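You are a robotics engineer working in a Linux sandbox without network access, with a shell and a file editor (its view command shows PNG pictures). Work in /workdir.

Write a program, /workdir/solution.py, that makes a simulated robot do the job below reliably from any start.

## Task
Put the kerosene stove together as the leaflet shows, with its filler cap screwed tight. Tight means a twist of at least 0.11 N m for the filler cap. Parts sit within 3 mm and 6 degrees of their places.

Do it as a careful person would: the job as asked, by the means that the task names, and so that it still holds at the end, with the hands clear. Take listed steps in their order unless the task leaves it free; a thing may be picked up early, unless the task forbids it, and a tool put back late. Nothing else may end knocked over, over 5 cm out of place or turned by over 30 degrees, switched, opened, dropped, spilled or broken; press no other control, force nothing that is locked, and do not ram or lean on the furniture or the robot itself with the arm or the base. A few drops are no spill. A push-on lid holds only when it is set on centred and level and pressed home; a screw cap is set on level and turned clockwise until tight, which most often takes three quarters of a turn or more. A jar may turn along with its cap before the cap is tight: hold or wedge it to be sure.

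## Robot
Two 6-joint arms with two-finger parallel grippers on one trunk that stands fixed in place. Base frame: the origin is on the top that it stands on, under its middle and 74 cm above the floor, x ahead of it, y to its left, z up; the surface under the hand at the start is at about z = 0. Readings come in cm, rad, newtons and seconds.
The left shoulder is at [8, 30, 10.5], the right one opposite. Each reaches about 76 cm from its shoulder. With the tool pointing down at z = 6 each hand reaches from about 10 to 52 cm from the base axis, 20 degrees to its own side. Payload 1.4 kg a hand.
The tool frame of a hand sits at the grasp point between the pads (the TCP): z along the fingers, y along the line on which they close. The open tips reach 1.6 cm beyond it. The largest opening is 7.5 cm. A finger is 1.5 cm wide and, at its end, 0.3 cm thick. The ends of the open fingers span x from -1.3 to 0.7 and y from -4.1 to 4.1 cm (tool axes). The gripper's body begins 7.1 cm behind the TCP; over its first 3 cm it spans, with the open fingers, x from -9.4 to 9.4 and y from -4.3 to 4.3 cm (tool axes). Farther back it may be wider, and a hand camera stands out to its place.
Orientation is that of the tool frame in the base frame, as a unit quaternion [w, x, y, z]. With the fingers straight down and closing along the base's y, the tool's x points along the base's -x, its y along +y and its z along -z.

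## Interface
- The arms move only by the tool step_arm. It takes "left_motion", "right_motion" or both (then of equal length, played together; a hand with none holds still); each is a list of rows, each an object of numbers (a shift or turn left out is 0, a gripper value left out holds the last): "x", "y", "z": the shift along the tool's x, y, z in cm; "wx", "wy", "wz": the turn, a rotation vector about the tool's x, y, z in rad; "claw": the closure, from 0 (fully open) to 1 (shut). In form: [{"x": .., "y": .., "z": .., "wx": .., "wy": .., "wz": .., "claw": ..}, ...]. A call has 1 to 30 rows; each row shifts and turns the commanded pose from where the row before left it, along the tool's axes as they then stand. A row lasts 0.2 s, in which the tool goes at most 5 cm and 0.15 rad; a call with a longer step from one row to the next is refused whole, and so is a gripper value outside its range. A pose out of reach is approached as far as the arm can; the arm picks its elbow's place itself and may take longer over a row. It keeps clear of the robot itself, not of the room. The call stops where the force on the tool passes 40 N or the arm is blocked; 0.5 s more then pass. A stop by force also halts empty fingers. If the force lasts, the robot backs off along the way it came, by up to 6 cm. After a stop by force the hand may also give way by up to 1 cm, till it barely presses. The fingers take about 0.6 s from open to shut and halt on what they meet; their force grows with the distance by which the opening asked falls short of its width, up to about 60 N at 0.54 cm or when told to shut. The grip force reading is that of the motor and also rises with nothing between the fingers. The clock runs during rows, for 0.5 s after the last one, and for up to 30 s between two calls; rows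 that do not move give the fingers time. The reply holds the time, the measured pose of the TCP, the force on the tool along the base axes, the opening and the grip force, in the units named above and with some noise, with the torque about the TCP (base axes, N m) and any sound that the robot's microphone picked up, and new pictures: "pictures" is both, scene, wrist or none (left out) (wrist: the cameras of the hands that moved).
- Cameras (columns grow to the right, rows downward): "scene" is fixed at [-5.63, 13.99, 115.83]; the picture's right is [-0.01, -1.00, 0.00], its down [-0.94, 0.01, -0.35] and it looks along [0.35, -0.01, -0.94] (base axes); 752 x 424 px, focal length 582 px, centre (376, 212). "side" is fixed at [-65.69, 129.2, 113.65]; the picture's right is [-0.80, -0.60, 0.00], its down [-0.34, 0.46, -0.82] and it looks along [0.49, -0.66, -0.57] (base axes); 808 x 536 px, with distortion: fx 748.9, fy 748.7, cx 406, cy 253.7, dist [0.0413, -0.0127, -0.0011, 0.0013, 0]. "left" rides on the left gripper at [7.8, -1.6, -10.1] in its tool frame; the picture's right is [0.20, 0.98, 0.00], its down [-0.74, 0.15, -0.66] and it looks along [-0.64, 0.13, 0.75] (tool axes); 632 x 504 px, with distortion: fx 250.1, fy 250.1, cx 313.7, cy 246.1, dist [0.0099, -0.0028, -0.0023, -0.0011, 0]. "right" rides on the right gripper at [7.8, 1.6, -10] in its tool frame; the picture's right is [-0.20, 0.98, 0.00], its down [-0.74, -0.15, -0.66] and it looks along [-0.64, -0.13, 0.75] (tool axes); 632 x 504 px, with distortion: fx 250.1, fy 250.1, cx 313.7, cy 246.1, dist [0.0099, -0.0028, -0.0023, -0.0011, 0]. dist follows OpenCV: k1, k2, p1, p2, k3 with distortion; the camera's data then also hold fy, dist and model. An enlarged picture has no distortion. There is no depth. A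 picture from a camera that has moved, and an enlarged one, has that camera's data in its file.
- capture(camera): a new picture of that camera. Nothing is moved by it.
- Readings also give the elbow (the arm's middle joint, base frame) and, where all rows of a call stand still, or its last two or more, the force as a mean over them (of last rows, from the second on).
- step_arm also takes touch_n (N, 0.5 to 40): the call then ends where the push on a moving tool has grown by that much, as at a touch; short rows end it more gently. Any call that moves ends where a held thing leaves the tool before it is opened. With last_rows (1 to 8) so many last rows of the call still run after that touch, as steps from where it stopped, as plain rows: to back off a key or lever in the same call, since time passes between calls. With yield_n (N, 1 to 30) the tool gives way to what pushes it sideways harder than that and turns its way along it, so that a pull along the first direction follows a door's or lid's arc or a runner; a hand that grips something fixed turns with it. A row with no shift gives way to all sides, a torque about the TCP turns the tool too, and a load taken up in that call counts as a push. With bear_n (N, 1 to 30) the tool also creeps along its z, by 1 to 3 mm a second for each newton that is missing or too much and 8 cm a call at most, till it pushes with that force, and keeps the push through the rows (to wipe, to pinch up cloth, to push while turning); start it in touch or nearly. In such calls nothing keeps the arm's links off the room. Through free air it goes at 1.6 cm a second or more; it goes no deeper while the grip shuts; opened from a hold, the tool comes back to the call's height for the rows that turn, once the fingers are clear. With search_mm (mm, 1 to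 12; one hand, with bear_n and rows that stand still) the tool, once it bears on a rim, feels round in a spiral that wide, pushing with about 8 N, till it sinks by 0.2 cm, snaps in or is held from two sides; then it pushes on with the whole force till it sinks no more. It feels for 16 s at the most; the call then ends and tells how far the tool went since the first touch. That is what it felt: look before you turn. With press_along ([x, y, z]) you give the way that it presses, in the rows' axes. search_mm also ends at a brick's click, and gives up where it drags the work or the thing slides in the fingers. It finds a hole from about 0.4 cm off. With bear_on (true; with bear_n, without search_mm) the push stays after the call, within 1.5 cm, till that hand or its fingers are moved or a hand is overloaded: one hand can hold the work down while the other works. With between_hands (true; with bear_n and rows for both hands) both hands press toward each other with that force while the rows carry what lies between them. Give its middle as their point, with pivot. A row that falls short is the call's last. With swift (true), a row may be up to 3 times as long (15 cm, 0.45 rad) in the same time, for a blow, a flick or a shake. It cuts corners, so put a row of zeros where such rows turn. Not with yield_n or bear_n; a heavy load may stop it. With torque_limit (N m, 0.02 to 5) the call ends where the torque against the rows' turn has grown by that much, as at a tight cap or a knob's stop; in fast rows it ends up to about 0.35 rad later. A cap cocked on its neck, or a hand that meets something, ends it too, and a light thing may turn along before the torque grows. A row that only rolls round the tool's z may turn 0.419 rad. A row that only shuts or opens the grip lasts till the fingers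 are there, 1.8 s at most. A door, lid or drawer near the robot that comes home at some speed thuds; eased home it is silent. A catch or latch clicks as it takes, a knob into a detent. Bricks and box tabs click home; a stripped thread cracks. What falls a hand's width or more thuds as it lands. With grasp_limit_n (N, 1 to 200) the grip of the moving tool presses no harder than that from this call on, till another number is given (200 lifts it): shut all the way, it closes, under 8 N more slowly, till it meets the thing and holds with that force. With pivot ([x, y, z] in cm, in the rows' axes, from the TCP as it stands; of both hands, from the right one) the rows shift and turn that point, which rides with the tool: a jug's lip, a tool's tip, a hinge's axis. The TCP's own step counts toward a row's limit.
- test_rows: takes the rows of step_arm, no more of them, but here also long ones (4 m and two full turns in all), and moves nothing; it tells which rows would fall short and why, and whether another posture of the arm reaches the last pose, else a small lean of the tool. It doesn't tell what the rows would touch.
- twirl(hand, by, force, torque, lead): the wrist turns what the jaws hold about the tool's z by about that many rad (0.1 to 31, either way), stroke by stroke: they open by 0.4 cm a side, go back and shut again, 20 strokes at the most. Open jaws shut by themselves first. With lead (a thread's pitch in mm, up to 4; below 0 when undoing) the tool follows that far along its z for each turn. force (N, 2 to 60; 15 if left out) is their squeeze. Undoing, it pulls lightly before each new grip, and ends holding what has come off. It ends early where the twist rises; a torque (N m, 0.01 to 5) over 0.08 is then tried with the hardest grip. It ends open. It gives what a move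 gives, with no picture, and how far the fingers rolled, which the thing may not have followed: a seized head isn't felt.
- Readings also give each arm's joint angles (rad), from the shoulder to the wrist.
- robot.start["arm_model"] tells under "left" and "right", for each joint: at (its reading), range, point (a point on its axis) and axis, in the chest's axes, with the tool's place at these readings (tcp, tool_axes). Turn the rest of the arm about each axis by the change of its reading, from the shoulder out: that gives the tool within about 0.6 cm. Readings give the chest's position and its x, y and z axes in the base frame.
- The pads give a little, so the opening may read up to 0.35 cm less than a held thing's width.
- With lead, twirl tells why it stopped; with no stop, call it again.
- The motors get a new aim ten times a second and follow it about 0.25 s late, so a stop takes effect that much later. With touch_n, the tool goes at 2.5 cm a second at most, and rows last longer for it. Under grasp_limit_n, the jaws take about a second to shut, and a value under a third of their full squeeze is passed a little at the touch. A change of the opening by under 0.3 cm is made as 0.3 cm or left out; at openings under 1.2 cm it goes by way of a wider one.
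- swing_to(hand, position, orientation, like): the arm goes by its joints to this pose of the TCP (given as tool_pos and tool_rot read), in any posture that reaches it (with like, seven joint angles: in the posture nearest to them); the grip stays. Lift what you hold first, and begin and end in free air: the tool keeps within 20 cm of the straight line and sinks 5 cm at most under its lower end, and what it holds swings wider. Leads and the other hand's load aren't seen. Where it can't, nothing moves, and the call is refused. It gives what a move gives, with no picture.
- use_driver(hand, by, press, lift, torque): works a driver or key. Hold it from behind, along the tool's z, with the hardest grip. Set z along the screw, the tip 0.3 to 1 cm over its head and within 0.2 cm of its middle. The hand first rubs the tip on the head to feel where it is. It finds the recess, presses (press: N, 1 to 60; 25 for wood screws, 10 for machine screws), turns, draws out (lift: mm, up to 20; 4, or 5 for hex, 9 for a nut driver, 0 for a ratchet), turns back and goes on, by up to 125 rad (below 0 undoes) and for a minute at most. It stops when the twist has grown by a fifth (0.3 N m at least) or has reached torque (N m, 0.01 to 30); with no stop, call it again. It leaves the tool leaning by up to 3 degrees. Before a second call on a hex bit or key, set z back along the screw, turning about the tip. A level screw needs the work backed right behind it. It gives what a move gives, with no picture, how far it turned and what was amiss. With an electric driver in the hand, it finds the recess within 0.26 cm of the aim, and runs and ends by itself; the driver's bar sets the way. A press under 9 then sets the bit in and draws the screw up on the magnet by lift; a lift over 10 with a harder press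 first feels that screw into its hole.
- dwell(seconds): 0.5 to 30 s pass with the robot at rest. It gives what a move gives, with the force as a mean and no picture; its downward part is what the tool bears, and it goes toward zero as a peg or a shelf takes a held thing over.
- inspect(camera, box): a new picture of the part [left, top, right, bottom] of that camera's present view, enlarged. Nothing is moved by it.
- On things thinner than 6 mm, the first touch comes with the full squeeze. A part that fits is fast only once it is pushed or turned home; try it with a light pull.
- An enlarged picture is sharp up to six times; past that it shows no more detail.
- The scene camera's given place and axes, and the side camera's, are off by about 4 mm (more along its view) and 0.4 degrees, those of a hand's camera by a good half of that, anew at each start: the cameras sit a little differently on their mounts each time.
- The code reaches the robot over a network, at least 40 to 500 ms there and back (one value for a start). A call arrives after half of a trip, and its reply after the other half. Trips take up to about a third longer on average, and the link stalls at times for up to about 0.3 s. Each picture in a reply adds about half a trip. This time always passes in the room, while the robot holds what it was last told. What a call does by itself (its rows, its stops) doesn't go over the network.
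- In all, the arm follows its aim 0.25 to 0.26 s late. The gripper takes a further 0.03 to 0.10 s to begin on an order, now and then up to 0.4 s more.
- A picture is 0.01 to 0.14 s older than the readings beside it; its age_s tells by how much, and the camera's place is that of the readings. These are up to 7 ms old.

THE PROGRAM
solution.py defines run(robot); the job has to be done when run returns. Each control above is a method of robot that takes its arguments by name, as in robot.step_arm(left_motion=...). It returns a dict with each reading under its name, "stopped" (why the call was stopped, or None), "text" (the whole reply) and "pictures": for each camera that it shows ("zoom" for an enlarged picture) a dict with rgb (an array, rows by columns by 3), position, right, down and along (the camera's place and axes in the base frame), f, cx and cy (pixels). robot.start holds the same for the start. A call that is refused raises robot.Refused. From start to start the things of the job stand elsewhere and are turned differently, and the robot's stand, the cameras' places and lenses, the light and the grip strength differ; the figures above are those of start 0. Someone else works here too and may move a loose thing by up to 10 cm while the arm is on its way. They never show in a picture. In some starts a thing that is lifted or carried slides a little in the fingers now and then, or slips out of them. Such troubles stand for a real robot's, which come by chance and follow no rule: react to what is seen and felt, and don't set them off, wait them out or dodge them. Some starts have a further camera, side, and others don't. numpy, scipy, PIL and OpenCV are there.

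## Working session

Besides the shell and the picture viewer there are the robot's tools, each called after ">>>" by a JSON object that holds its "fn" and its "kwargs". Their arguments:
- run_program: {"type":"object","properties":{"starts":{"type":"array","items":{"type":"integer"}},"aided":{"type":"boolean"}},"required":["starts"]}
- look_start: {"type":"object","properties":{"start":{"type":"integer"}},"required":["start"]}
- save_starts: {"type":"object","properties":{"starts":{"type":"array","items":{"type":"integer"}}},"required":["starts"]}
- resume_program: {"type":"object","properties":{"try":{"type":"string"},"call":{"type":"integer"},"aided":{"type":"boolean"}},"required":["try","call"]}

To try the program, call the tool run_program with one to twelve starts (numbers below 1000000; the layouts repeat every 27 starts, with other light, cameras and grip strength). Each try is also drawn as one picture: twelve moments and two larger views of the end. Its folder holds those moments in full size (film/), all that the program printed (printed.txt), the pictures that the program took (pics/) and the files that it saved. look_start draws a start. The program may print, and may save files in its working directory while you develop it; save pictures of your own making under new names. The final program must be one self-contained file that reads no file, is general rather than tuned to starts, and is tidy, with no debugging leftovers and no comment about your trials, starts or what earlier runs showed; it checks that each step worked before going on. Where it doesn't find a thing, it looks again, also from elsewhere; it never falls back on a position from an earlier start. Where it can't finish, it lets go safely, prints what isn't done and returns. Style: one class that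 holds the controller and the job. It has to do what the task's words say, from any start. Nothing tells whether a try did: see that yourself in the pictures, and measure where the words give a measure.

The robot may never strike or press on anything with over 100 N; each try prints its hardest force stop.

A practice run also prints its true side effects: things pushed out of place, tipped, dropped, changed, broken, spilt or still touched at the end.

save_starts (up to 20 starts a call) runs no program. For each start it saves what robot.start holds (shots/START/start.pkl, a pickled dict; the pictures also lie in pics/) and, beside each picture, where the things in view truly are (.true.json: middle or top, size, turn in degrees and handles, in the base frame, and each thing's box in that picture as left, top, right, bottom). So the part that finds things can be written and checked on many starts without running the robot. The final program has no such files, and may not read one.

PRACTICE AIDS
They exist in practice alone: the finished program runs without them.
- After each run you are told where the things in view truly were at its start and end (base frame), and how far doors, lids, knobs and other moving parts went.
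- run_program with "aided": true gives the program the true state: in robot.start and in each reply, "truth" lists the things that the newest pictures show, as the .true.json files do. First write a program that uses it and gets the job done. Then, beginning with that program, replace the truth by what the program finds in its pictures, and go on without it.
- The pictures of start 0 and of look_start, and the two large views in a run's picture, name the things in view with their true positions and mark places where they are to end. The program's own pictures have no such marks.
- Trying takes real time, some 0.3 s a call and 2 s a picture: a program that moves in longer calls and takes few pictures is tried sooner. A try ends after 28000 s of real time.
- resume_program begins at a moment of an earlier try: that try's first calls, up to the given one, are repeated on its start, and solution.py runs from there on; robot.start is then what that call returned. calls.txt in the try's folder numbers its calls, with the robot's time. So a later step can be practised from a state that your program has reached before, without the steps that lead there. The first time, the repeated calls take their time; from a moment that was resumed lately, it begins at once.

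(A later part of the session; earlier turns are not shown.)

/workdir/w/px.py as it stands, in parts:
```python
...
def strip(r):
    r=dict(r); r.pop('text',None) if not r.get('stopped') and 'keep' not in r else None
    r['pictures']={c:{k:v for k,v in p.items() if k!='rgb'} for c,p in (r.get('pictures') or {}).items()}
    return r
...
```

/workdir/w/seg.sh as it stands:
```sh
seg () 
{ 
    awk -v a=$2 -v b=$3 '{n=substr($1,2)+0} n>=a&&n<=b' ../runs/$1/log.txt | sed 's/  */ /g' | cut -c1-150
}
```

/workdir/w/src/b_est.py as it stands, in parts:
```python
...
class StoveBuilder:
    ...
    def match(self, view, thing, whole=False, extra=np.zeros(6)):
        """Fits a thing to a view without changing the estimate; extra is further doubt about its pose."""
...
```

>>> {"fn": "run_program", "kwargs": {"starts": [0,2,7,10,13,20,5,16,21,14,17,23], "aided": true}}

```text
start 0: the program ran to its end; ended at 1608 s after 668 calls; force stops 0; side effects: none; picture: runs/020_start0/film.png
truly, at the start (base frame, cm): stove tank middle [35.1, 16.1, 5.2], turned -97.0 degrees; wick tube middle [28.8, -7.3, 4.0], turned -88.0 degrees; wick tube middle [28.9, -10.9, 4.0], turned -88.0 degrees; wick tube middle [29.1, -14.5, 4.0], turned -88.0 degrees; wick tube middle [29.2, -18.1, 4.0], turned -88.0 degrees; wick tube middle [33.2, -7.1, 4.0], turned -88.0 degrees; wick tube middle [33.3, -10.7, 4.0], turned -88.0 degrees; wick tube middle [33.4, -14.3, 4.0], turned -88.0 degrees; wick tube middle [33.6, -17.9, 4.0], turned -88.0 degrees; draught drum middle [47.6, -9.3, 3.9], turned -84.0 degrees; wide burner sleeve middle [41.6, -31.3, 4.9], turned 95.0 degrees; narrow burner sleeve middle [8.7, 6.6, 5.7], turned 82.0 degrees; flame spreader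 middle [11.9, -5.7, 1.5], turned 69.0 degrees; stove leg middle [18.1, 44.5, 8.3], turned -66.0 degrees; stove leg middle [19.7, 40.8, 8.3], turned -66.0 degrees; stove leg middle [21.4, 37.2, 8.3], turned -66.0 degrees
truly, at the end (base frame, cm): stove tank middle [35.1, 16.1, 5.2], turned -97.0 degrees; wick tube middle [28.7, -7.4, 4.0], turned -86.0 degrees; wick tube middle [33.0, 12.4, 9.4], turned 146.0 degrees; wick tube middle [28.9, -14.8, 4.0], turned -85.0 degrees; wick tube middle [31.3, 18.3, 9.4], turned 117.0 degrees; wick tube middle [33.1, -7.1, 4.0], turned -86.0 degrees; wick tube middle [33.4, -10.7, 4.0], turned -86.0 degrees; wick tube middle [33.6, -14.3, 4.0], turned -86.0 degrees; wick tube middle [34.2, -18.2, 4.0], turned -92.0 degrees; draught drum middle [35.1, 16.2, 12.7], turned -47.0 degrees; wide burner sleeve middle [35.1, 16.2, 13.7], turned 149.0 degrees; narrow burner sleeve middle [35.2, 16.1, 14.5], turned 118.0 degrees; flame spreader middle [35.2, 16.2, 20.8], turned 135.0 degrees; stove leg middle [10.1, 36.5, 0.7], turned -179.0 degrees; stove leg middle [29.1, 8.2, 13.7], turned 86.0 degrees; stove leg middle [31.2, 25.3, 13.7], turned -17.0 degrees

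start 2: the program ran to its end; ended at 1586 s after 811 calls; force stops 0; side effects: none; picture: runs/020_start2/film.png
truly, at the start (base frame, cm): stove tank middle [36.0, -24.4, 5.2], turned -95.0 degrees; wick tube middle [26.5, -47.2, 4.0], turned -94.0 degrees; wick tube middle [26.2, -50.8, 4.0], turned -94.0 degrees; wick tube middle [26.0, -54.4, 4.0], turned -94.0 degrees; wick tube middle [25.8, -57.9, 4.0], turned -94.0 degrees; wick tube middle [30.8, -47.4, 4.0], turned -94.0 degrees; wick tube middle [30.6, -51.0, 4.0], turned -94.0 degrees; wick tube middle [30.4, -54.6, 4.0], turned -94.0 degrees; wick tube middle [30.2, -58.2, 4.0], turned -94.0 degrees; draught drum middle [50.2, -49.1, 3.9], turned 173.0 degrees; wide burner sleeve middle [20.8, -70.9, 4.9], turned 159.0 degrees; narrow burner sleeve middle [34.7, -75.7, 5.7], turned -46.0 degrees; flame spreader middle [9.5, -48.0, 1.5], turned -44.0 degrees; stove leg middle [21.7, 5.4, 8.3], turned -87.0 degrees; stove leg middle [21.9, 1.4, 8.3], turned -87.0 degrees; stove leg middle [22.1, -2.6, 8.3], turned -87.0 degrees
truly, at the end (base frame, cm): stove tank middle [36.0, -24.4, 5.2], turned -95.0 degrees; wick tube middle [26.4, -47.2, 4.0], turned -94.0 degrees; wick tube middle [40.1, -23.1, 9.4], turned 56.0 degrees; wick tube middle [25.9, -54.3, 4.0], turned -94.0 degrees; wick tube middle [25.7, -57.9, 4.0], turned -93.0 degrees; wick tube middle [30.8, -47.5, 4.0], turned -94.0 degrees; wick tube middle [30.5, -51.2, 4.0], turned -96.0 degrees; wick tube middle [37.4, -28.5, 9.4], turned 170.0 degrees; wick tube middle [30.1, -58.1, 4.0], turned -98.0 degrees; draught drum middle [36.1, -24.3, 12.7], turned -163.0 degrees; wide burner sleeve middle [36.1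, -24.4, 13.7], turned -116.0 degrees; narrow burner sleeve middle [36.1, -24.3, 14.5], turned 25.0 degrees; flame spreader middle [36.2, -24.3, 20.8], turned 86.0 degrees; stove leg middle [46.0, -25.2, 13.7], turned -11.0 degrees; stove leg middle [30.3, -32.6, 13.7], turned 110.0 degrees; stove leg middle [31.8, -15.3, 13.7], turned 68.0 degrees

start 7: the program ran to its end; ended at 865 s after 560 calls; force stops 0; side effects: none; picture: runs/020_start7/film.png
truly, at the start (base frame, cm): stove tank middle [36.4, -22.8, 5.2], turned -89.0 degrees; wick tube middle [21.4, -52.9, 4.0], turned -88.0 degrees; wick tube middle [21.5, -56.5, 4.0], turned -88.0 degrees; wick tube middle [21.6, -60.1, 4.0], turned -88.0 degrees; wick tube middle [21.7, -63.7, 4.0], turned -88.0 degrees; wick tube middle [25.8, -52.8, 4.0], turned -88.0 degrees; wick tube middle [25.9, -56.4, 4.0], turned -88.0 degrees; wick tube middle [26.0, -60.0, 4.0], turned -88.0 degrees; wick tube middle [26.1, -63.6, 4.0], turned -88.0 degrees; draught drum middle [40.4, -54.1, 3.9], turned 17.0 degrees; wide burner sleeve middle [41.7, -73.9, 4.9], turned -79.0 degrees; narrow burner sleeve middle [16.4, -30.4, 5.7], turned 40.0 degrees; flame spreader middle [4.5, -47.7, 1.5], turned -95.0 degrees; stove leg middle [20.6, 6.5, 8.3], turned -99.0 degrees; stove leg middle [19.9, 2.5, 8.3], turned -99.0 degrees; stove leg middle [19.3, -1.4, 8.3], turned -99.0 degrees
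truly, at the end (base frame, cm): stove tank middle [36.4, -22.8, 5.2], turned -89.0 degrees; wick tube middle [34.6, -18.8, 9.4], turned 119.0 degrees; wick tube middle [21.6, -56.4, 4.0], turned -89.0 degrees; wick tube middle [21.6, -60.1, 4.0], turned -90.0 degrees; wick tube middle [22.7, -59.0, 5.8], turned -92.0 degrees; wick tube middle [25.9, -52.7, 4.0], turned -89.0 degrees; wick tube middle [26.0, -56.3, 4.0], turned -89.0 degrees; wick tube middle [26.0, -59.9, 4.0], turned -89.0 degrees; wick tube middle [26.1, -63.5, 4.0], turned -89.0 degrees; draught drum middle [36.4, -22.9, 12.7], turned 52.0 degrees; wide burner sleeve middle [36.4, -22.7, 13.7], turned -16.0 degrees; narrow burner sleeve middle [36.4, -22.8, 14.5], turned 27.0 degrees; flame spreader middle [36.4, -22.8, 20.8], turned -17.0 degrees; stove leg middle [46.4, -22.6, 13.7], turned -138.0 degrees; stove leg middle [31.1, -14.3, 13.7], turned -164.0 degrees; stove leg middle [31.6, -31.6, 13.7], turned 75.0 degrees

start 10: the program ran to its end; ended at 1191 s after 594 calls; force stops 0; side effects: none; picture: runs/020_start10/film.png
truly, at the start (base frame, cm): stove tank middle [34.1, -14.0, 5.2], turned -88.0 degrees; wick tube middle [17.2, -38.8, 4.0], turned -126.0 degrees; wick tube middle [15.1, -41.7, 4.0], turned -126.0 degrees; wick tube middle [13.0, -44.6, 4.0], turned -126.0 degrees; wick tube middle [10.9, -47.5, 4.0], turned -126.0 degrees; wick tube middle [20.8, -41.4, 4.0], turned -126.0 degrees; wick tube middle [18.7, -44.3, 4.0], turned -126.0 degrees; wick tube middle [16.5, -47.2, 4.0], turned -126.0 degrees; wick tube middle [14.4, -50.1, 4.0], turned -126.0 degrees; draught drum middle [38.5, -43.0, 3.9], turned 152.0 degrees; wide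 burner sleeve middle [34.5, -65.6, 4.9], turned -11.0 degrees; narrow burner sleeve middle [53.0, -24.4, 5.7], turned -123.0 degrees; flame spreader middle [18.5, -61.6, 1.5], turned -152.0 degrees; stove leg middle [22.8, 19.2, 8.3], turned -94.0 degrees; stove leg middle [22.5, 15.2, 8.3], turned -94.0 degrees; stove leg middle [22.3, 11.2, 8.3], turned -94.0 degrees
truly, at the end (base frame, cm): stove tank middle [34.1, -14.0, 5.2], turned -88.0 degrees; wick tube middle [35.7, -10.0, 9.4], turned 109.0 degrees; wick tube middle [30.1, -15.8, 9.4], turned 112.0 degrees; wick tube middle [12.9, -44.6, 4.0], turned -125.0 degrees; wick tube middle [10.8, -47.5, 4.0], turned -125.0 degrees; wick tube middle [20.7, -41.3, 4.0], turned -125.0 degrees; wick tube middle [18.6, -44.2, 4.0], turned -125.0 degrees; wick tube middle [16.5, -47.6, 4.0], turned -129.0 degrees; wick tube middle [14.4, -50.1, 4.0], turned -125.0 degrees; draught drum middle [34.1, -13.8, 12.7], turned -161.0 degrees; wide burner sleeve middle [34.2, -14.0, 13.7], turned 49.0 degrees; narrow burner sleeve middle [34.2, -13.9, 14.5], turned -105.0 degrees; flame spreader middle [34.1, -14.0, 20.8], turned -90.0 degrees; stove leg middle [28.9, -5.4, 13.7], turned 30.0 degrees; stove leg middle [24.5, 19.5, 4.1], turned 9.0 degrees; stove leg middle [29.3, -22.8, 13.7], turned -10.0 degrees

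start 13: the program ran to its end; ended at 936 s after 563 calls; force stops 0; side effects: none; picture: runs/020_start13/film.png
truly, at the start (base frame, cm): stove tank middle [39.7, -4.7, 5.2], turned -4.0 degrees; wick tube middle [17.7, -32.5, 4.0], turned -92.0 degrees; wick tube middle [17.6, -36.1, 4.0], turned -92.0 degrees; wick tube middle [17.4, -39.7, 4.0], turned -92.0 degrees; wick tube middle [17.3, -43.3, 4.0], turned -92.0 degrees; wick tube middle [22.1, -32.6, 4.0], turned -92.0 degrees; wick tube middle [22.0, -36.2, 4.0], turned -92.0 degrees; wick tube middle [21.8, -39.8, 4.0], turned -92.0 degrees; wick tube middle [21.7, -43.4, 4.0], turned -92.0 degrees; draught drum middle [46.9, -32.5, 3.9], turned -86.0 degrees; wide burner sleeve middle [38.0, -52.7, 4.9], turned 46.0 degrees; narrow burner sleeve middle [23.5, -54.6, 5.7], turned -71.0 degrees; flame spreader middle [16.0, -12.7, 1.5], turned 145.0 degrees; stove leg middle [15.7, 18.3, 8.3], turned -62.0 degrees; stove leg middle [17.6, 14.8, 8.3], turned -62.0 degrees; stove leg middle [19.5, 11.2, 8.3], turned -62.0 degrees
truly, at the end (base frame, cm): stove tank middle [37.1, -2.9, 5.2], turned -4.0 degrees; wick tube middle [33.1, -4.2, 9.4], turned -105.0 degrees; wick tube middle [33.2, -1.0, 9.4], turned 22.0 degrees; wick tube middle [17.5, -39.6, 4.0], turned -92.0 degrees; wick tube middle [17.3, -43.2, 4.0], turned -92.0 degrees; wick tube middle [22.5, -33.0, 4.0], turned -79.0 degrees; wick tube middle [21.7, -36.6, 4.0], turned -92.0 degrees; wick tube middle [21.9, -39.8, 4.0], turned -92.0 degrees; wick tube middle [21.7, -43.4, 4.0], turned -92.0 degrees; draught drum middle [37.2, -2.8, 12.7], turned -42.0 degrees; wide burner sleeve middle [37.2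, -2.9, 13.7], turned 118.0 degrees; narrow burner sleeve middle [37.2, -2.8, 14.5], turned 30.0 degrees; flame spreader middle [37.3, -2.8, 20.8], turned -171.0 degrees; stove leg middle [28.1, -7.3, 13.7], turned 98.0 degrees; stove leg middle [15.2, 24.8, 0.7], turned -131.0 degrees; stove leg middle [37.8, 7.1, 13.7], turned -127.0 degrees

start 20: the program ran to its end; ended at 266 s after 138 calls; force stops 0; side effects: stove wick0 is still touched; picture: runs/020_start20/film.png
truly, at the start (base frame, cm): stove tank middle [44.6, 15.6, 5.2], turned -1.0 degrees; wick tube middle [26.2, -4.3, 4.0], turned -106.0 degrees; wick tube middle [25.2, -7.7, 4.0], turned -106.0 degrees; wick tube middle [24.2, -11.2, 4.0], turned -106.0 degrees; wick tube middle [23.2, -14.6, 4.0], turned -106.0 degrees; wick tube middle [30.5, -5.5, 4.0], turned -106.0 degrees; wick tube middle [29.4, -9.0, 4.0], turned -106.0 degrees; wick tube middle [28.4, -12.4, 4.0], turned -106.0 degrees; wick tube middle [27.4, -15.9, 4.0], turned -106.0 degrees; draught drum middle [44.0, -7.2, 3.9], turned -80.0 degrees; wide burner sleeve middle [38.4, -28.7, 4.9], turned -153.0 degrees; narrow burner sleeve middle [1.4, -14.3, 5.7], turned -46.0 degrees; flame spreader middle [7.3, 10.3, 1.5], turned -9.0 degrees; stove leg middle [24.2, 46.3, 8.3], turned -104.0 degrees; stove leg middle [23.2, 42.4, 8.3], turned -104.0 degrees; stove leg middle [22.2, 38.5, 8.3], turned -104.0 degrees
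truly, at the end (base frame, cm): stove tank middle [44.6, 15.6, 5.2], turned -1.0 degrees; wick tube middle [23.1, 47.3, 28.8], turned -91.0 degrees; wick tube middle [25.2, -7.7, 4.0], turned -106.0 degrees; wick tube middle [24.2, -11.1, 4.0], turned -106.0 degrees; wick tube middle [23.2, -14.6, 4.0], turned -106.0 degrees; wick tube middle [30.5, -5.5, 4.0], turned -106.0 degrees; wick tube middle [29.4, -8.9, 4.0], turned -106.0 degrees; wick tube middle [28.4, -12.4, 4.0], turned -106.0 degrees; wick tube middle [27.4, -15.8, 4.0], turned -106.0 degrees; draught drum middle [44.0, -7.2, 3.9], turned -80.0 degrees; wide burner sleeve middle [38.4, -28.7, 4.9], turned -153.0 degrees; narrow burner sleeve middle [1.4, -14.3, 5.7], turned -46.0 degrees; flame spreader middle [7.3, 10.3, 1.5], turned -9.0 degrees; stove leg middle [24.2, 46.3, 8.3], turned -104.0 degrees; stove leg middle [23.2, 42.4, 8.3], turned -104.0 degrees; stove leg middle [22.2, 38.5, 8.3], turned -104.0 degrees

start 5: the program ran to its end; ended at 690 s after 369 calls; force stops 0; side effects: none; picture: runs/020_start5/film.png
truly, at the start (base frame, cm): stove tank middle [33.2, -25.5, 5.2], turned 178.0 degrees; wick tube middle [22.2, -50.7, 4.0], turned -104.0 degrees; wick tube middle [21.3, -54.2, 4.0], turned -104.0 degrees; wick tube middle [20.4, -57.7, 4.0], turned -104.0 degrees; wick tube middle [19.6, -61.2, 4.0], turned -104.0 degrees; wick tube middle [26.4, -51.7, 4.0], turned -104.0 degrees; wick tube middle [25.6, -55.2, 4.0], turned -104.0 degrees; wick tube middle [24.7, -58.7, 4.0], turned -104.0 degrees; wick tube middle [23.8, -62.2, 4.0], turned -104.0 degrees; draught drum middle [45.2, -52.9, 3.9], turned -82.0 degrees; wide burner sleeve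 middle [35.1, -75.7, 4.9], turned -98.0 degrees; narrow burner sleeve middle [50.6, -27.8, 5.7], turned 88.0 degrees; flame spreader middle [11.5, -16.7, 1.5], turned -84.0 degrees; stove leg middle [23.4, 2.6, 8.3], turned -85.0 degrees; stove leg middle [23.7, -1.4, 8.3], turned -85.0 degrees; stove leg middle [24.0, -5.3, 8.3], turned -85.0 degrees
truly, at the end (base frame, cm): stove tank middle [33.2, -25.5, 5.2], turned 178.0 degrees; wick tube middle [31.6, -21.5, 9.4], turned 65.0 degrees; wick tube middle [31.4, -29.3, 9.4], turned -39.0 degrees; wick tube middle [12.1, -33.0, 0.6], turned 135.0 degrees; wick tube middle [19.5, -61.1, 4.0], turned -104.0 degrees; wick tube middle [26.4, -51.7, 4.0], turned -104.0 degrees; wick tube middle [25.6, -55.3, 4.0], turned -103.0 degrees; wick tube middle [24.3, -58.8, 4.0], turned -109.0 degrees; wick tube middle [29.2, -23.7, 9.4], turned 177.0 degrees; draught drum middle [45.4, -52.7, 3.9], turned -82.0 degrees; wide burner sleeve middle [35.2, -76.0, 4.9], turned -99.0 degrees; narrow burner sleeve middle [54.3, -18.8, 2.8], turned 153.0 degrees; flame spreader middle [11.5, -16.7, 1.5], turned -84.0 degrees; stove leg middle [23.4, 2.6, 8.3], turned -85.0 degrees; stove leg middle [23.7, -1.4, 8.3], turned -85.0 degrees; stove leg middle [24.0, -5.3, 8.3], turned -85.0 degrees

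start 16: the program ran to its end; ended at 716 s after 396 calls; force stops 0; side effects: none; picture: runs/020_start16/film.png
truly, at the start (base frame, cm): stove tank middle [35.0, 25.0, 5.2], turned -90.0 degrees; wick tube middle [10.9, 0.9, 4.0], turned -71.0 degrees; wick tube middle [12.1, -2.5, 4.0], turned -71.0 degrees; wick tube middle [13.3, -5.9, 4.0], turned -71.0 degrees; wick tube middle [14.4, -9.3, 4.0], turned -71.0 degrees; wick tube middle [15.1, 2.3, 4.0], turned -71.0 degrees; wick tube middle [16.2, -1.1, 4.0], turned -71.0 degrees; wick tube middle [17.4, -4.5, 4.0], turned -71.0 degrees; wick tube middle [18.6, -7.9, 4.0], turned -71.0 degrees; draught drum middle [41.5, 0.3, 3.9], turned -79.0 degrees; wide burner sleeve middle [48.1, -18.3, 4.9], turned -86.0 degrees; narrow burner sleeve middle [54.2, 17.5, 5.7], turned 135.0 degrees; flame spreader middle [15.5, 15.8, 1.5], turned 124.0 degrees; stove leg middle [15.2, 51.1, 8.3], turned -119.0 degrees; stove leg middle [13.3, 47.5, 8.3], turned -119.0 degrees; stove leg middle [11.4, 44.0, 8.3], turned -119.0 degrees
truly, at the end (base frame, cm): stove tank middle [35.0, 25.0, 5.2], turned -90.0 degrees; wick tube middle [33.4, 28.9, 9.4], turned 65.0 degrees; wick tube middle [11.8, -3.1, 4.0], turned -66.0 degrees; wick tube middle [13.3, -6.3, 4.0], turned -66.0 degrees; wick tube middle [33.3, 21.0, 9.4], turned -49.0 degrees; wick tube middle [31.0, 23.4, 9.4], turned -50.0 degrees; wick tube middle [15.8, -1.2, 4.0], turned -65.0 degrees; wick tube middle [17.3, -4.5, 4.0], turned -65.0 degrees; wick tube middle [36.7, 28.9, 9.4], turned -132.0 degrees; draught drum middle [41.5, 0.3, 3.9], turned -79.0 degrees; wide burner sleeve middle [48.1, -18.3, 4.9], turned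 -86.0 degrees; narrow burner sleeve middle [35.1, 25.0, 14.5], turned -165.0 degrees; flame spreader middle [15.5, 15.8, 1.5], turned 125.0 degrees; stove leg middle [15.2, 51.1, 8.3], turned -119.0 degrees; stove leg middle [13.3, 47.5, 8.3], turned -119.0 degrees; stove leg middle [11.4, 44.0, 8.3], turned -119.0 degrees

start 21: the program ran to its end; ended at 794 s after 461 calls; force stops 0; side effects: none; picture: runs/020_start21/film.png
truly, at the start (base frame, cm): stove tank middle [29.9, 25.9, 5.2], turned -97.0 degrees; wick tube middle [12.3, -3.2, 4.0], turned -67.0 degrees; wick tube middle [13.7, -6.5, 4.0], turned -67.0 degrees; wick tube middle [15.1, -9.8, 4.0], turned -67.0 degrees; wick tube middle [16.5, -13.2, 4.0], turned -67.0 degrees; wick tube middle [16.4, -1.5, 4.0], turned -67.0 degrees; wick tube middle [17.8, -4.8, 4.0], turned -67.0 degrees; wick tube middle [19.1, -8.1, 4.0], turned -67.0 degrees; wick tube middle [20.5, -11.5, 4.0], turned -67.0 degrees; draught drum middle [35.7, 0.6, 3.9], turned -86.0 degrees; wide burner sleeve middle [37.0, -18.6, 4.9], turned -123.0 degrees; narrow burner sleeve middle [0.1, 10.1, 5.7], turned -2.0 degrees; flame spreader middle [0.7, -12.7, 1.5], turned -170.0 degrees; stove leg middle [13.2, 57.7, 8.3], turned -94.0 degrees; stove leg middle [13.0, 53.7, 8.3], turned -94.0 degrees; stove leg middle [12.7, 49.7, 8.3], turned -94.0 degrees
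truly, at the end (base frame, cm): stove tank middle [29.9, 25.9, 5.2], turned -97.0 degrees; wick tube middle [27.8, 22.2, 9.4], turned -164.0 degrees; wick tube middle [33.6, 23.8, 9.4], turned 72.0 degrees; wick tube middle [15.2, -10.3, 4.0], turned -76.0 degrees; wick tube middle [28.7, 30.0, 9.4], turned 117.0 degrees; wick tube middle [16.5, -1.2, 4.0], turned -69.0 degrees; wick tube middle [32.0, 29.7, 9.4], turned 164.0 degrees; wick tube middle [19.4, -7.9, 4.0], turned -70.0 degrees; wick tube middle [20.6, -11.5, 4.0], turned -67.0 degrees; draught drum middle [35.7, 0.6, 3.9], turned -86.0 degrees; wide burner sleeve middle [37.0, -18.6, 4.9], turned -123.0 degrees; narrow burner sleeve middle [29.9, 25.9, 14.5], turned 160.0 degrees; flame spreader middle [0.7, -12.7, 1.5], turned -170.0 degrees; stove leg middle [13.2, 57.7, 8.3], turned -94.0 degrees; stove leg middle [13.0, 53.7, 8.3], turned -94.0 degrees; stove leg middle [12.7, 49.7, 8.3], turned -94.0 degrees

start 14: the program ran to its end; ended at 544 s after 367 calls; force stops 0; side effects: none; picture: runs/020_start14/film.png
truly, at the start (base frame, cm): stove tank middle [32.3, 16.2, 5.2], turned -86.0 degrees; wick tube middle [16.1, -5.6, 4.0], turned -89.0 degrees; wick tube middle [16.1, -9.2, 4.0], turned -89.0 degrees; wick tube middle [16.2, -12.8, 4.0], turned -89.0 degrees; wick tube middle [16.2, -16.4, 4.0], turned -89.0 degrees; wick tube middle [20.5, -5.6, 4.0], turned -89.0 degrees; wick tube middle [20.5, -9.2, 4.0], turned -89.0 degrees; wick tube middle [20.6, -12.8, 4.0], turned -89.0 degrees; wick tube middle [20.6, -16.4, 4.0], turned -89.0 degrees; draught drum middle [47.7, -9.4, 3.9], turned -92.0 degrees; wide burner sleeve middle [31.3, -18.6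, 4.9], turned 87.0 degrees; narrow burner sleeve middle [34.6, -5.0, 5.7], turned 106.0 degrees; flame spreader middle [22.6, -35.2, 1.5], turned 78.0 degrees; stove leg middle [22.1, 48.9, 8.3], turned -93.0 degrees; stove leg middle [21.9, 44.9, 8.3], turned -93.0 degrees; stove leg middle [21.7, 40.9, 8.3], turned -93.0 degrees
truly, at the end (base frame, cm): stove tank middle [32.3, 16.2, 5.2], turned -86.0 degrees; wick tube middle [16.1, -5.6, 4.0], turned -89.0 degrees; wick tube middle [16.1, -9.2, 4.0], turned -89.0 degrees; wick tube middle [16.2, -12.8, 4.0], turned -89.0 degrees; wick tube middle [16.2, -16.4, 4.0], turned -89.0 degrees; wick tube middle [20.5, -5.6, 4.0], turned -89.0 degrees; wick tube middle [20.5, -9.2, 4.0], turned -89.0 degrees; wick tube middle [20.6, -12.8, 4.0], turned -89.0 degrees; wick tube middle [20.6, -16.4, 4.0], turned -89.0 degrees; draught drum middle [47.7, -9.4, 3.9], turned -92.0 degrees; wide burner sleeve middle [31.3, -18.6, 4.9], turned 87.0 degrees; narrow burner sleeve middle [32.3, 16.3, 14.5], turned 132.0 degrees; flame spreader middle [22.6, -35.2, 1.5], turned 78.0 degrees; stove leg middle [42.3, 17.0, 13.7], turned -160.0 degrees; stove leg middle [28.0, 7.2, 13.7], turned -163.0 degrees; stove leg middle [26.6, 24.5, 13.7], turned -133.0 degrees

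start 17: the program ran to its end; ended at 1019 s after 594 calls; force stops 0; side effects: none; picture: runs/020_start17/film.png
truly, at the start (base frame, cm): stove tank middle [32.5, 16.5, 5.2], turned -89.0 degrees; wick tube middle [15.3, -8.6, 4.0], turned -84.0 degrees; wick tube middle [15.7, -12.2, 4.0], turned -84.0 degrees; wick tube middle [16.1, -15.8, 4.0], turned -84.0 degrees; wick tube middle [16.5, -19.4, 4.0], turned -84.0 degrees; wick tube middle [19.7, -8.2, 4.0], turned -84.0 degrees; wick tube middle [20.1, -11.8, 4.0], turned -84.0 degrees; wick tube middle [20.5, -15.3, 4.0], turned -84.0 degrees; wick tube middle [20.8, -18.9, 4.0], turned -84.0 degrees; draught drum middle [45.8, -13.2, 3.9], turned 68.0 degrees; wide burner sleeve middle [43.4, -38.3, 4.9], turned 80.0 degrees; narrow burner sleeve middle [28.6, -6.9, 5.7], turned -83.0 degrees; flame spreader middle [24.3, -35.5, 1.5], turned -170.0 degrees; stove leg middle [20.0, 44.4, 8.3], turned -86.0 degrees; stove leg middle [20.2, 40.4, 8.3], turned -86.0 degrees; stove leg middle [20.5, 36.4, 8.3], turned -86.0 degrees
truly, at the end (base frame, cm): stove tank middle [32.5, 16.5, 5.2], turned -89.0 degrees; wick tube middle [15.3, -8.6, 4.0], turned -84.0 degrees; wick tube middle [15.7, -12.2, 4.0], turned -84.0 degrees; wick tube middle [16.1, -15.8, 4.0], turned -84.0 degrees; wick tube middle [16.5, -19.4, 4.0], turned -84.0 degrees; wick tube middle [19.7, -8.2, 4.0], turned -84.0 degrees; wick tube middle [20.1, -11.8, 4.0], turned -84.0 degrees; wick tube middle [20.5, -15.3, 4.0], turned -84.0 degrees; wick tube middle [20.8, -18.9, 4.0], turned -84.0 degrees; draught drum middle [45.9, -13.2, 3.9], turned 68.0 degrees; wide burner sleeve middle [43.4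, -38.3, 4.9], turned 80.0 degrees; narrow burner sleeve middle [32.6, 16.5, 14.5], turned -125.0 degrees; flame spreader middle [24.3, -35.5, 1.5], turned -170.0 degrees; stove leg middle [42.5, 16.7, 13.7], turned 165.0 degrees; stove leg middle [27.4, 25.1, 13.7], turned -123.0 degrees; stove leg middle [27.7, 7.8, 13.7], turned 172.0 degrees

start 23: the program ran to its end; ended at 97 s after 68 calls; force stops 0; side effects: none; picture: runs/020_start23/film.png
truly, at the start (base frame, cm): stove tank middle [43.3, 16.7, 5.2], turned -138.0 degrees; wick tube middle [22.4, 2.6, 4.0], turned -140.0 degrees; wick tube middle [19.6, 0.3, 4.0], turned -140.0 degrees; wick tube middle [16.8, -2.0, 4.0], turned -140.0 degrees; wick tube middle [14.1, -4.3, 4.0], turned -140.0 degrees; wick tube middle [25.2, -0.8, 4.0], turned -140.0 degrees; wick tube middle [22.4, -3.1, 4.0], turned -140.0 degrees; wick tube middle [19.7, -5.4, 4.0], turned -140.0 degrees; wick tube middle [16.9, -7.7, 4.0], turned -140.0 degrees; draught drum middle [34.5, -8.4, 3.9], turned -132.0 degrees; wide burner sleeve middle [21.5, -23.4, 4.9], turned 71.0 degrees; narrow burner sleeve middle [59.1, 2.4, 5.7], turned -118.0 degrees; flame spreader middle [18.3, 11.7, 1.5], turned 58.0 degrees; stove leg middle [43.5, 46.3, 8.3], turned -138.0 degrees; stove leg middle [40.5, 43.6, 8.3], turned -138.0 degrees; stove leg middle [37.5, 41.0, 8.3], turned -138.0 degrees
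truly, at the end (base frame, cm): stove tank middle [43.3, 16.7, 5.2], turned -138.0 degrees; wick tube middle [22.4, 2.6, 4.0], turned -140.0 degrees; wick tube middle [19.6, 0.3, 4.0], turned -140.0 degrees; wick tube middle [16.8, -2.0, 4.0], turned -140.0 degrees; wick tube middle [14.1, -4.3, 4.0], turned -140.0 degrees; wick tube middle [25.2, -0.8, 4.0], turned -140.0 degrees; wick tube middle [22.4, -3.1, 4.0], turned -140.0 degrees; wick tube middle [19.7, -5.4, 4.0], turned -140.0 degrees; wick tube middle [16.9, -7.7, 4.0], turned -140.0 degrees; draught drum middle [34.5, -8.4, 3.9], turned -132.0 degrees; wide burner sleeve middle [21.5, -23.4, 4.9], turned 71.0 degrees; narrow burner sleeve middle [64.1, 13.7, 2.9], turned 104.0 degrees; flame spreader middle [18.3, 11.7, 1.5], turned 58.0 degrees; stove leg middle [43.5, 46.3, 8.3], turned -138.0 degrees; stove leg middle [40.5, 43.6, 8.3], turned -138.0 degrees; stove leg middle [37.5, 41.0, 8.3], turned -138.0 degrees
```

```bash
cd /workdir/w; cat > dr.py <<'EOF'
import re,sys
for s in sys.argv[2:]:
    out='## '+s+' '; seek=0; dips=0; prev=None
    for l in open(f'/workdir/runs/{sys.argv[1]}_start{s}/log.txt'):
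        m=re.match(r'\[(\d+)\]',l); n=m and m[1]; w=l.split(); t=None
        if 'SEEK' in l: seek+=1
        if ' dip ' in l: dips+=1
        if '=====' in l:
            m=re.search(r'===== (\w+).* (l|r)\w+ ([\d.]+) tilt ([-\d.]+)',l); t=f" {m[1][:4]}:{m[2]}{float(m[3]):.0f}/{m[4]}"+('>' if 'RELAY' in l else '')
        elif 'DROP' in l: t=f' DROP{n}'
        elif 'seated' in l: t=f' ok{dips if dips>1 else ""}'+('' if 'True' in l else '?')+';'; dips=0
        elif 'TROUBLE' in l or 'Error' in l or 'Stopped' in l or 'Not in place' in l:
            if 'left the tool' in l and 'DROP' in prev: continue
            t=f' [{n} '+re.sub(r'\[\d+\]|stopped in row \d+ \(\w+ hand\): |; the commanded.*|TEXT step_arm|TROUBLE |the ','',l.strip())[:38].strip()+']'
        if t and re.sub(r'\d','',t)!=re.sub(r'\d','',prev or ''): out+=(f' s{seek}' if seek else '')+t; seek=0; prev=t
    print(out[:1300])
EOF
python3 dr.py 020 0 2 7 10 13 20 5 16 21 14 17 23
```

```text
## 0  wick:l3/0.5 DROP45 s2 wick:r15/-1.25> ok; s3 wick:r5/-0.8 ok2?; wick:r3/0.65 DROP134 s2 wick:r14/1.05 ok2; drum:r3/0.65 ok2; wide:r3/0.85 ok2; narr:l3/0.65 ok; spre:l2/0.65 ok; leg:l3/0.5 DROP269 s2 leg:l12/2.15> ok; s3 leg:r5/-0.8 ok; leg:l3/0.5 DROP348 s25 [419 GIVEN UP ONE leg is nowhere to be see] leg:l4/0.5 DROP426 s2 leg:l14/1.85> ok; s3 leg:r4/1.55 [554 leg does not go in] leg:r3/1.55 ok12; s25 [665 GIVEN UP leg is nowhere to be seen] [None Stopped, as leg is nowhere to be seen.] [None Not in place: cap, wick tube, wick tub]
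## 2  wick:r3/0.35 DROP39 s2 wick:r4/0.85 ok; wick:r3/0.35 DROP96 s2 wick:r26/2.15> [129 wick tube cannot be set in as it is h] wick:r25/2.15> ok; s3 wick:r7/1.35 ok; drum:r2/0.5 ok2; wide:r3/0.65 ok2; narr:r3/0.85 ok; spre:r2/0.5 ok; leg:r2/0.65 DROP274 s2 leg:r5/-1.25 ok; leg:r3/0.5 DROP326 s2 leg:l6/1.55 ok3; leg:r3/0.65 DROP401 s2 leg:l24/-1.5> [429 leg is not where it was] s7 leg:l15/-1.25> [478 held thing left tool] s2 leg:r14/-1.25 [586 leg does not go in] leg:r5/-1.25 [666 leg does not go in] leg:r15/-1.25> [732 right arm fell short] leg:r19/-1.25> ok21?; s3 leg:r4/1.05 ok4; [None Not in place: cap, wick tube, wick tub]
## 7  wick:r3/0.35 DROP45 s2 wick:r5/1.05 ok; wick:r2/0.5 DROP98 s3 [119 no way to take wick tube to its place] [133 GIVEN UP ONE no way to take wick tube] drum:r3/0.35 ok2; wide:r3/0.85 ok2; narr:r9/0.2> ok; narr:r2/0.65 ok; spre:r2/0.5 ok; leg:r2/0.5 DROP230 s2 leg:r5/-1.0 ok2; leg:r3/0.65 DROP294 s2 leg:r5/1.35 [317 leg is not where it was] s2 leg:l14/2.15> ok; s3 leg:l3/1.55 [436 leg does not go in] leg:l2/1.55 ok9; leg:r5/0.5 DROP481 s2 leg:l6/1.85 ok3; [None Not in place: cap, wick tube, wick tub]
## 10  wick:r3/0.35 DROP39 s2 wick:r13/-1.5> ok; s3 wick:l5/1.05 ok2; wick:r3/0.35 DROP139 s2 wick:r13/-1.5> ok; s3 wick:l4/1.05 ok; drum:r3/0.5 ok2; wide:r3/0.65 ok2; narr:r3/0.85 ok; spre:r3/0.65 ok; leg:r3/0.65 DROP294 s22 leg:r15/-1.25 [376 fingers missed leg] leg:r16/1.35 [399 fingers missed leg] leg:r18/1.05 [420 fingers missed leg] [434 no way to take leg to its place] [444 GIVEN UP ONE no way to take leg to it] leg:l3/0.5 DROP452 s2 leg:l5/-1.25 ok; leg:r3/0.65 DROP508 s2 leg:r4/-1.25 ok4; [580 no way to take leg to its place] [594 GIVEN UP no way to take leg to its pl] [None Stopped, as no way to take leg to its] [None Not in place: cap, wick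 tube, wick tub]
## 13  wick:r4/0.2 DROP38 s2 wick:r7/1.35 ok2; wick:r3/0.35 DROP103 s2 wick:r23/-1.25> ok; s3 wick:l15/-1.5> ok; s3 wick:l5/-0.8 ok; drum:r3/0.65 ok2; wide:r3/0.65 ok2; narr:r3/0.85 ok; spre:r3/0.65 [288 held thing left tool] spre:r4/0.65 ok; leg:r3/0.65 DROP327 s2 leg:l4/1.55 [416 leg does not go in] leg:l1/1.55 ok10; leg:l3/0.5 DROP462 s2 leg:l4/-0.8 ok; leg:r4/0.65 DROP518 s2 [538 no way to take leg to its place] [553 GIVEN UP ONE no way to take leg to it] [553 no way to take leg to its place] [563 GIVEN UP no way to take leg to its pl] [None Stopped, as no way to take leg to its] [None Not in place: cap, wick tube, wick tub]
## 20  wick:l3/0.65 DROP39 s2 wick:r24/-1.5> [67 right arm fell short] wick:r27/-1.5> [87 right arm fell short] wick:l27/2.4> [112 wick tube cannot be set in as it is h] [125 no way to take wick tube to its place] [138 GIVEN UP ONE no way to take wick tube] [138 GIVEN UP no way to take wick tube to] [None Stopped, as no way to take wick tube t] [None Not in place: cap, wick tube, wick tub]
## 5  wick:r3/0.35 DROP38 s7 [67 no way to take wick tube to its place] [81 GIVEN UP ONE no way to take wick tube] wick:r3/0.35 DROP87 s2 wick:r14/-1.5> ok; s3 wick:r7/-1.0 ok; wick:r2/0.35 DROP173 s2 wick:r16/1.85> ok; s3 wick:l6/1.55 ok; wick:r3/0.35 DROP264 s2 wick:r15/-1.5> ok; s3 wick:r6/-0.8 ok; narr:r2/0.65 DROP344 [359 no way to take narrow sleeve to its p] [369 GIVEN UP no way to take narrow sleeve] [None Stopped, as no way to take narrow slee] [None Not in place: cap, wick tube, wick tub]
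## 16  wick:l3/0.5 DROP39 s2 wick:r6/1.55 ok; wick:l3/0.35 DROP95 s2 wick:r8/1.55 ok; wick:l3/0.5 DROP157 s2 wick:l8/-1.0 ok; wick:l2/0.35 DROP219 s2 wick:l14/1.05 [250 fingers missed wick tube] wick:l18/1.05 [271 wick tube is not where it was] s2 wick:l17/1.85> ok; s3 wick:l7/1.35 ok; narr:l3/0.65 DROP353 narr:l5/0.85 ok; [None Not in place: cap, wick tube, wick tub]
## 21  wick:l3/0.5 DROP40 s2 wick:l15/-1.5> ok; s3 wick:l5/1.05 ok; wick:l2/0.5 DROP126 s2 wick:r15/-0.8 [163 left hand finds no place to look from] wick:r7/-0.8> ok; wick:l3/0.5 ok; wick:l2/0.35 DROP224 s2 wick:l26/-1.85> ok?; s3 wick:r7/1.55 ok2; wick:l3/0.5 DROP320 s2 wick:l14/-1.5> ok; s3 wick:l5/1.05 ok; narr:l2/0.5 DROP407 narr:l12/-0.8> ok; narr:l3/0.85 ok; [None Not in place: cap, wick tube, wick tub]
## 14  narr:l3/0.65 DROP38 narr:l3/0.5 ok; leg:l2/0.5 DROP76 s2 leg:l6/1.55 ok; leg:l2/0.65 ok; leg:l2/0.5 ok; plat:l4/0.5 ok; supp:l3/0.65 DROP184 supp:l40/1.55> ok; supp:r26/-0.8> ok; supp:l5/0.65 ok3; supp:l14/0.05> [269 out of reach] supp:l17/-0.15> ok; supp:l3/0.65 DROP311 [327 no way to take support to its place] [337 GIVEN UP ONE no way to take support t] supp:l4/0.65 ok2; [352 no way to take support to its place] [366 GIVEN UP no way to take support to it] [None Not in place: cap, wick tube, wick tub]
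## 17  narr:l3/0.65 DROP44 narr:r19/1.35 ok2; leg:l3/0.35 DROP98 s2 leg:l5/1.2 ok5; leg:l3/0.5 ok; leg:l2/0.5 ok; plat:l4/0.5 ok; supp:l3/0.65 DROP251 supp:l4/0.65 ok2; supp:l4/0.85 DROP301 supp:l27/1.85> ok; supp:r16/0.85> ok; supp:r6/0.85 [388 left hand finds no place to look from] supp:r5/0.85 [417 left hand finds no place to look from] supp:r12/0.85> ok5; supp:r6/0.85 [461 left hand finds no place to look from] supp:r5/0.85 [491 left hand finds no place to look from] supp:r12/0.85> ok5; supp:r6/0.85 [546 left hand finds no place to look from] supp:r5/0.85 [570 left hand finds no place to look from] [583 GIVEN UP ONE support could not be put] [583 GIVEN UP support could not be put in] [None Stopped, as support could not be put i] supp:r65/0.85> ok5; [None Not in place: cap, wick tube, wick tub]
## 23  narr:l4/0.85 DROP42 [58 no way to take narrow sleeve to its p] [68 GIVEN UP no way to take narrow sleeve] [None Stopped, as no way to take narrow slee] [None Not in place: cap, wick tube, wick tub]
```

```bash
cd /workdir/w; . ./seg.sh; seg 020_start13 345 375 | grep -v "see \(tank\|drum\|wide\|narrow\|spreader\|plate\|support\|cap\)" | cut -c1-150 | head -48; seg 020_start13 416 446 | grep  "dip\|down\|see leg\|seated" | cut -c1-150 | head -24
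```

```text
[346] SEEK leg [30.46 12.75 0.7 ] [16.96 17.09 19.47]
[346] rod leg [30.4 12.71 0.7 ] [0.87 0.5 0. ] [0.96 0.59]
[348] SEEK leg [30.4 12.71 0.7 ] [-9.08 17.83 12.45]
[348] rod leg [30.34 12.68 0.7 ] [0.87 0.49 0. ] [0.96 0.59 0.76]
[348] ===== leg left 3.6 tilt 1.55 w 1.4 t 604.3 
[350] check plate 0.66 0.41 0.12
[350] check tank 0.73 0.11 0.89
[350] check leg rack 0.77 0.29 1.91
[350] check cap 0.0 0.0 0.0
[352] see rod [ 0. -0. 0.01 0.09 -0.08 0. ] [0.94 0.56 0.76 0.86]
[353] miss [-0. -0.06 0.02 2.04 0.75 1.08]
[354] miss [-0.03 0.13 0.02 -0.08 -0.16 -1.04]
[355] width 1.27 57.7 astray [-0.04 0.13 -0.02 0.14 -0.09 1.04]
[356] lifted 4.5 5.75 1.27
[358] see leg True share 0.82 shown 0.61 sur 1 rank 0 [-0.21 -0.05 0.04 0.59 -1.84 0.37]
[360] see leg True share 0.79 shown 0.52 sur 0 rank 0 [ 0.03 0.02 0.02 -0.04 0.22 -0.06]
[361] WATCH [-11.46 -16.93 16.6 ]
[362] see leg True share 1.00 shown 0.51 sur 3 rank 0 [ 0.15 -0.01 -0. 0.14 2.73 1.4 ]
[363] see leg True share 0.89 shown 0.40 sur 0 rank 0 [-0.01 -0. -0. 0.03 -0.05 0.07]
[364] miss [-0.14 -0.19 -0.04 3.79 -2.98 -1.46]
[365] miss [-0.03 -0.06 -0.11 0.04 0.28 -0.74]
[366] dip [-0.13 -0.06 -0.1 -0.53 0.86 -5.25] F [-0.2, 0.4, 1.9]
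[368] see leg True share 0.72 shown 0.51 sur 11 rank 0 [-0.01 0. -0. -0.23 -0.13 -1.13]
[368] miss [-0.17 -0.11 -0.13 -2.13 -1.5 1.42]
[369] miss [-0.08 -0.07 0.08 0.8 -0.39 0.54]
[370] miss [-0.03 -0.05 0.08 0.71 -0.19 -0. ]
[371] miss [-0.02 0.05 0.1 -0.11 -0.34 -1.28]
[372] dip [-0.11 -0.05 0.1 -0.42 1.32 -4.32] F [-1.1, 1.3, 3.6]
[374] see leg True share 0.78 shown 0.51 sur 2 rank 0 [-0. 0. 0. -0.09 -0.25 -0.2 ]
[375] WATCH [ -6.78 -18.62 14.83]
[431] see leg True share 0.78 shown 0.62 sur 0 rank 0 [ 0.04 -0. -0. -0.03 0.12 -0.06]
[433] see leg True share 0.65 shown 0.52 sur 0 rank 0 [ 0.01 -0.01 -0. 0.01 0.1 -0.03]
[436] see leg True share 0.70 shown 0.92 sur 1 rank 0 [ 0.04 0.02 0. -0.1 1.62 0.26]
[437] see leg True share 0.67 shown 0.42 sur 1 rank 0 [-0.01 -0. 0. 0.08 -0.23 -0.07]
[443] dip [-0.11 0.03 0.14 -2.13 0.37 -5.27] F [-1.3, 0.9, 1.1]
[445] see leg True share 0.63 shown 0.52 sur 2 rank 0 [-0. -0.01 -0.01 -0.06 0.03 -0.42]
```

```bash
cd /workdir/w; . ./seg.sh; for a in "020_start13 345 456" "020_start0 490 580" "020_start7 370 470" "020_start2 510 590" "020_start17 110 170"; do echo $a; seg $a | grep  "dip\|down\|seated" | cut -c1-100 | head -13; done; cat rs.py | head -20
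```

```text
020_start13 345 456
[366] dip [-0.13 -0.06 -0.1 -0.53 0.86 -5.25] F [-0.2, 0.4, 1.9]
[372] dip [-0.11 -0.05 0.1 -0.42 1.32 -4.32] F [-1.1, 1.3, 3.6]
[381] dip [-0.11 -0.15 0.17 -0.22 1.05 -4.26] F [-0.6, -0.3, 0.6]
[385] dip [-0.12 -0.18 0.33 0.44 3.16 -6.02] F [-1.7, 1.0, 0.7]
[395] dip [-0.17 -0.18 0.35 1.09 -1.04 -3.23] F [-1.4, 1.3, 1.5]
[396] down [ 0.17 0.06 0.37 -0.35 0.4 -11.73] F [-1.4, 1.8, 3.6]
[401] dip [-0.04 -0.01 0.5 -2.35 0.87 -5.15] F [-1.1, 1.7, 1.2]
[408] dip [-0.06 -0.08 0.65 -0.9 0. -4.02] F [1.1, 1.8, -1.0]
[409] down [ 0.1 -0.03 0.64 -0.83 0.09 -7.11] F [-0.1, -0.7, 1.1]
[415] dip [-0.07 0.01 1. 0.36 3.12 -5.81] F [-1.8, 4.0, -0.2]
[443] dip [-0.11 0.03 0.14 -2.13 0.37 -5.27] F [-1.3, 0.9, 1.1]
[447] dip [-0.21 -0.23 0.13 -0.73 -0.8 1.16] F [0.5, -0.2, 1.1]
[448] down [-0.18 -0.03 0.17 -1.09 -0.64 -1.4 ] F [0.0, 0.1, 3.1]
020_start0 490 580
[496] dip [ 0.07 0.05 -0.25 -1.75 -1. -4.58] F [0.9, 0.5, 2.3]
[502] dip [-0.02 -0. -0.2 -0.61 -1.01 -5.05] F [-2.7, -2.5, 2.4]
[514] dip [ 0.06 -0.07 -0.25 -0.61 -0.63 -4.21] F [-3.2, -0.7, 1.6]
[517] dip [ 0.1 0.04 -0.38 -2.22 -1.98 -4.96] F [-4.1, -1.9, 0.8]
[528] dip [ 0.11 -0.11 -0.26 -0.2 1.5 -1.73] F [-1.6, -1.7, 2.3]
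[529] down [ 0.07 0.04 -0.31 0.02 1.56 -0.58] F [0.0, -0.1, 1.1]
[530] down [ 0.03 0.11 -0.31 -0.17 1.43 -2.68] F [3.9, 3.0, 1.2]
[531] down [-0. 0.13 -0.29 -1.03 2.07 -5.62] F [0.2, 0.1, 3.3]
[539] dip [ 0.02 -0.16 -0.8 -0.78 -0.83 -3.5 ] F [0.5, 0.4, 1.5]
[540] down [ -0.14 0.24 -1.2 0.52 -3.69 -12.13] F [-3.9, -2.5, 2.6]
[545] dip [-0.07 -0.02 -1.22 0.3 -2.28 -3.89] F [-1.5, -1.1, 1.1]
[546] down [ -0.17 0.31 -1.3 -0.32 -2.76 -10.89] F [-1.2, -2.6, 1.9]
[553] dip [ 0.11 -0.01 -1.11 -2.21 0.16 -6.24] F [-1.7, -0.2, 0.8]
020_start7 370 470
[384] dip [ 0.02 0.02 -0.1 -1.11 0.09 -3.5 ] F [-0.8, 2.6, 2.0]
[385] down [ 0.27 0.16 -0.09 -2.66 2.78 -12.63] F [-0.8, 0.2, 2.8]
[390] dip [-0.1 -0.1 -0.07 -0.52 0.96 -6.21] F [-0.7, 0.8, 2.2]
[398] dip [-0.21 -0.08 -0.03 -0.4 -0.5 -4.22] F [-0.8, 0.5, 1.2]
[407] dip [-0.11 -0.04 -0.06 -1.81 -0.36 -4.96] F [-1.1, -0.5, 1.4]
[417] dip [-0. -0.02 0.12 0.73 0.37 -4.64] F [-0.7, 1.0, 0.3]
[422] dip [-0.13 -0.02 0.09 -1.54 0.82 -5.22] F [-1.8, 3.3, 1.7]
[428] dip [-0.32 -0.29 0.04 -1.19 -1.63 3.16] F [-0.5, 1.6, -0.3]
[429] down [-0.16 -0.08 0.15 -1.04 -0.97 -0.52] F [-0.6, -0.2, 2.1]
[430] down [-0.11 -0.02 0.16 -1.14 -0.88 -2.95] F [-0.1, -1.5, 2.6]
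[431] down [-0.1 -0.02 0.16 -1.08 -0.94 -6.97] F [-0.8, 0.6, 7.0]
[435] dip [-0.17 0.03 0.47 0.65 3.33 -6.31] F [-2.2, 1.7, 0.4]
[464] dip [-0.29 0.12 0.06 -0.25 -0.87 3.01] F [-0.2, 1.1, 0.6]
020_start2 510 590
[526] dip [-0.06 0.01 -0.1 -0.04 -0.05 1.24] F [0.1, 0.2, 1.0]
[527] down [-0.01 0.04 -0.17 0.11 -0.31 -0.36] F [-0.2, -0.2, 1.6]
[528] down [-0.22 0.22 -0.13 -2.54 -2.2 -8.87] F [-0.3, -0.1, 5.0]
[537] dip [ 0.03 0.24 -0.19 -2.78 0.37 -7.14] F [-1.2, -0.1, 4.9]
[552] dip [ 0.06 -0.01 -0.27 0.17 -0.51 -0.12] F [0.1, 0.0, 1.5]
[553] down [ 0.04 0.01 -0.34 0.14 -0.85 -0.56] F [0.3, 0.1, 1.7]
[554] down [-0.11 0.22 -0.3 -2.54 -2.41 -9.17] F [0.0, -0.5, 5.1]
[558] dip [-0.12 0.1 -0.35 -1.31 -2.9 -3.69] F [-0.9, 1.1, 1.1]
[559] down [-0.14 0.05 -0.46 -1.29 -2.04 -4.55] F [0.7, -0.6, 1.4]
[569] dip [-0.14 0.07 -0.21 -0.03 0.58 -7.23] F [-0.4, -0.1, 5.0]
[575] dip [-0.11 0.06 -0.46 -2.37 -3.83 -6.53] F [-0.3, -0.3, 3.9]
[579] dip [-0. 0.09 -0.37 -0. -1.59 -2.13] F [0.2, -0.6, 0.8]
[580] down [ 0.01 0.08 -0.35 -0.13 -0.9 -1.65] F [0.4, 0.8, 0.3]
020_start17 110 170
[133] dip [-0.09 -0.21 0.05 0.4 4.31 -5.84] F [-1.6, 2.3, 2.2]
[139] dip [-0.16 -0.19 0.2 -1.88 1.48 -4.35] F [-3.7, 2.7, 0.5]
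[151] dip [-0.15 -0.29 0.35 -0.58 0.71 -4.01] F [-1.7, 0.6, 1.1]
[152] down [ 0.16 0.16 0.54 -2.87 3.41 -13.08] F [-1.4, -0.3, 4.7]
[161] dip [-0.1 -0.16 0.61 -2.52 2.01 -3.95] F [-2.1, 0.1, -3.1]
[162] down [ 0.07 -0.02 0.64 -2.6 3.13 -4.63] F [1.1, -1.1, 1.9]
"""rs.py RUN N : replays RUN with its own code until call N has returned (and been processed) and pickles the builder and job"""
import sys,importlib.util,pickle,io,contextlib
sys.path.insert(0,'/workdir/w')
run,n=sys.argv[1],int(sys.argv[2])
spec=importlib.util.spec_from_file_location('stove',f'/workdir/runs/{run}/stove_used.py'); stove=importlib.util.module_from_spec(spec); sys.modules['stove']=stove; spec.loader.exec_module(stove)
from px import *
b=stove.StoveBuilder(Replay(run,n+1))
b.finish=lambda: None
with contextlib.redirect_stdout(io.StringIO()):
    try: b.build()
    except End as e: tb=sys.exc_info()[2]; print(e)
F={}
while tb: F[tb.tb_frame.f_code.co_name]=tb.tb_frame.f_locals; tb=tb.tb_next
print(list(F), b.robot.n)
del b.finish; start=b.robot.start; b.robot=None
pickle.dump(dict(b=b,job=F.get('mount',{}).get('job'),start=start,n=n),open(f'/tmp/rs_{run}_{n}.pkl','wb'))
```

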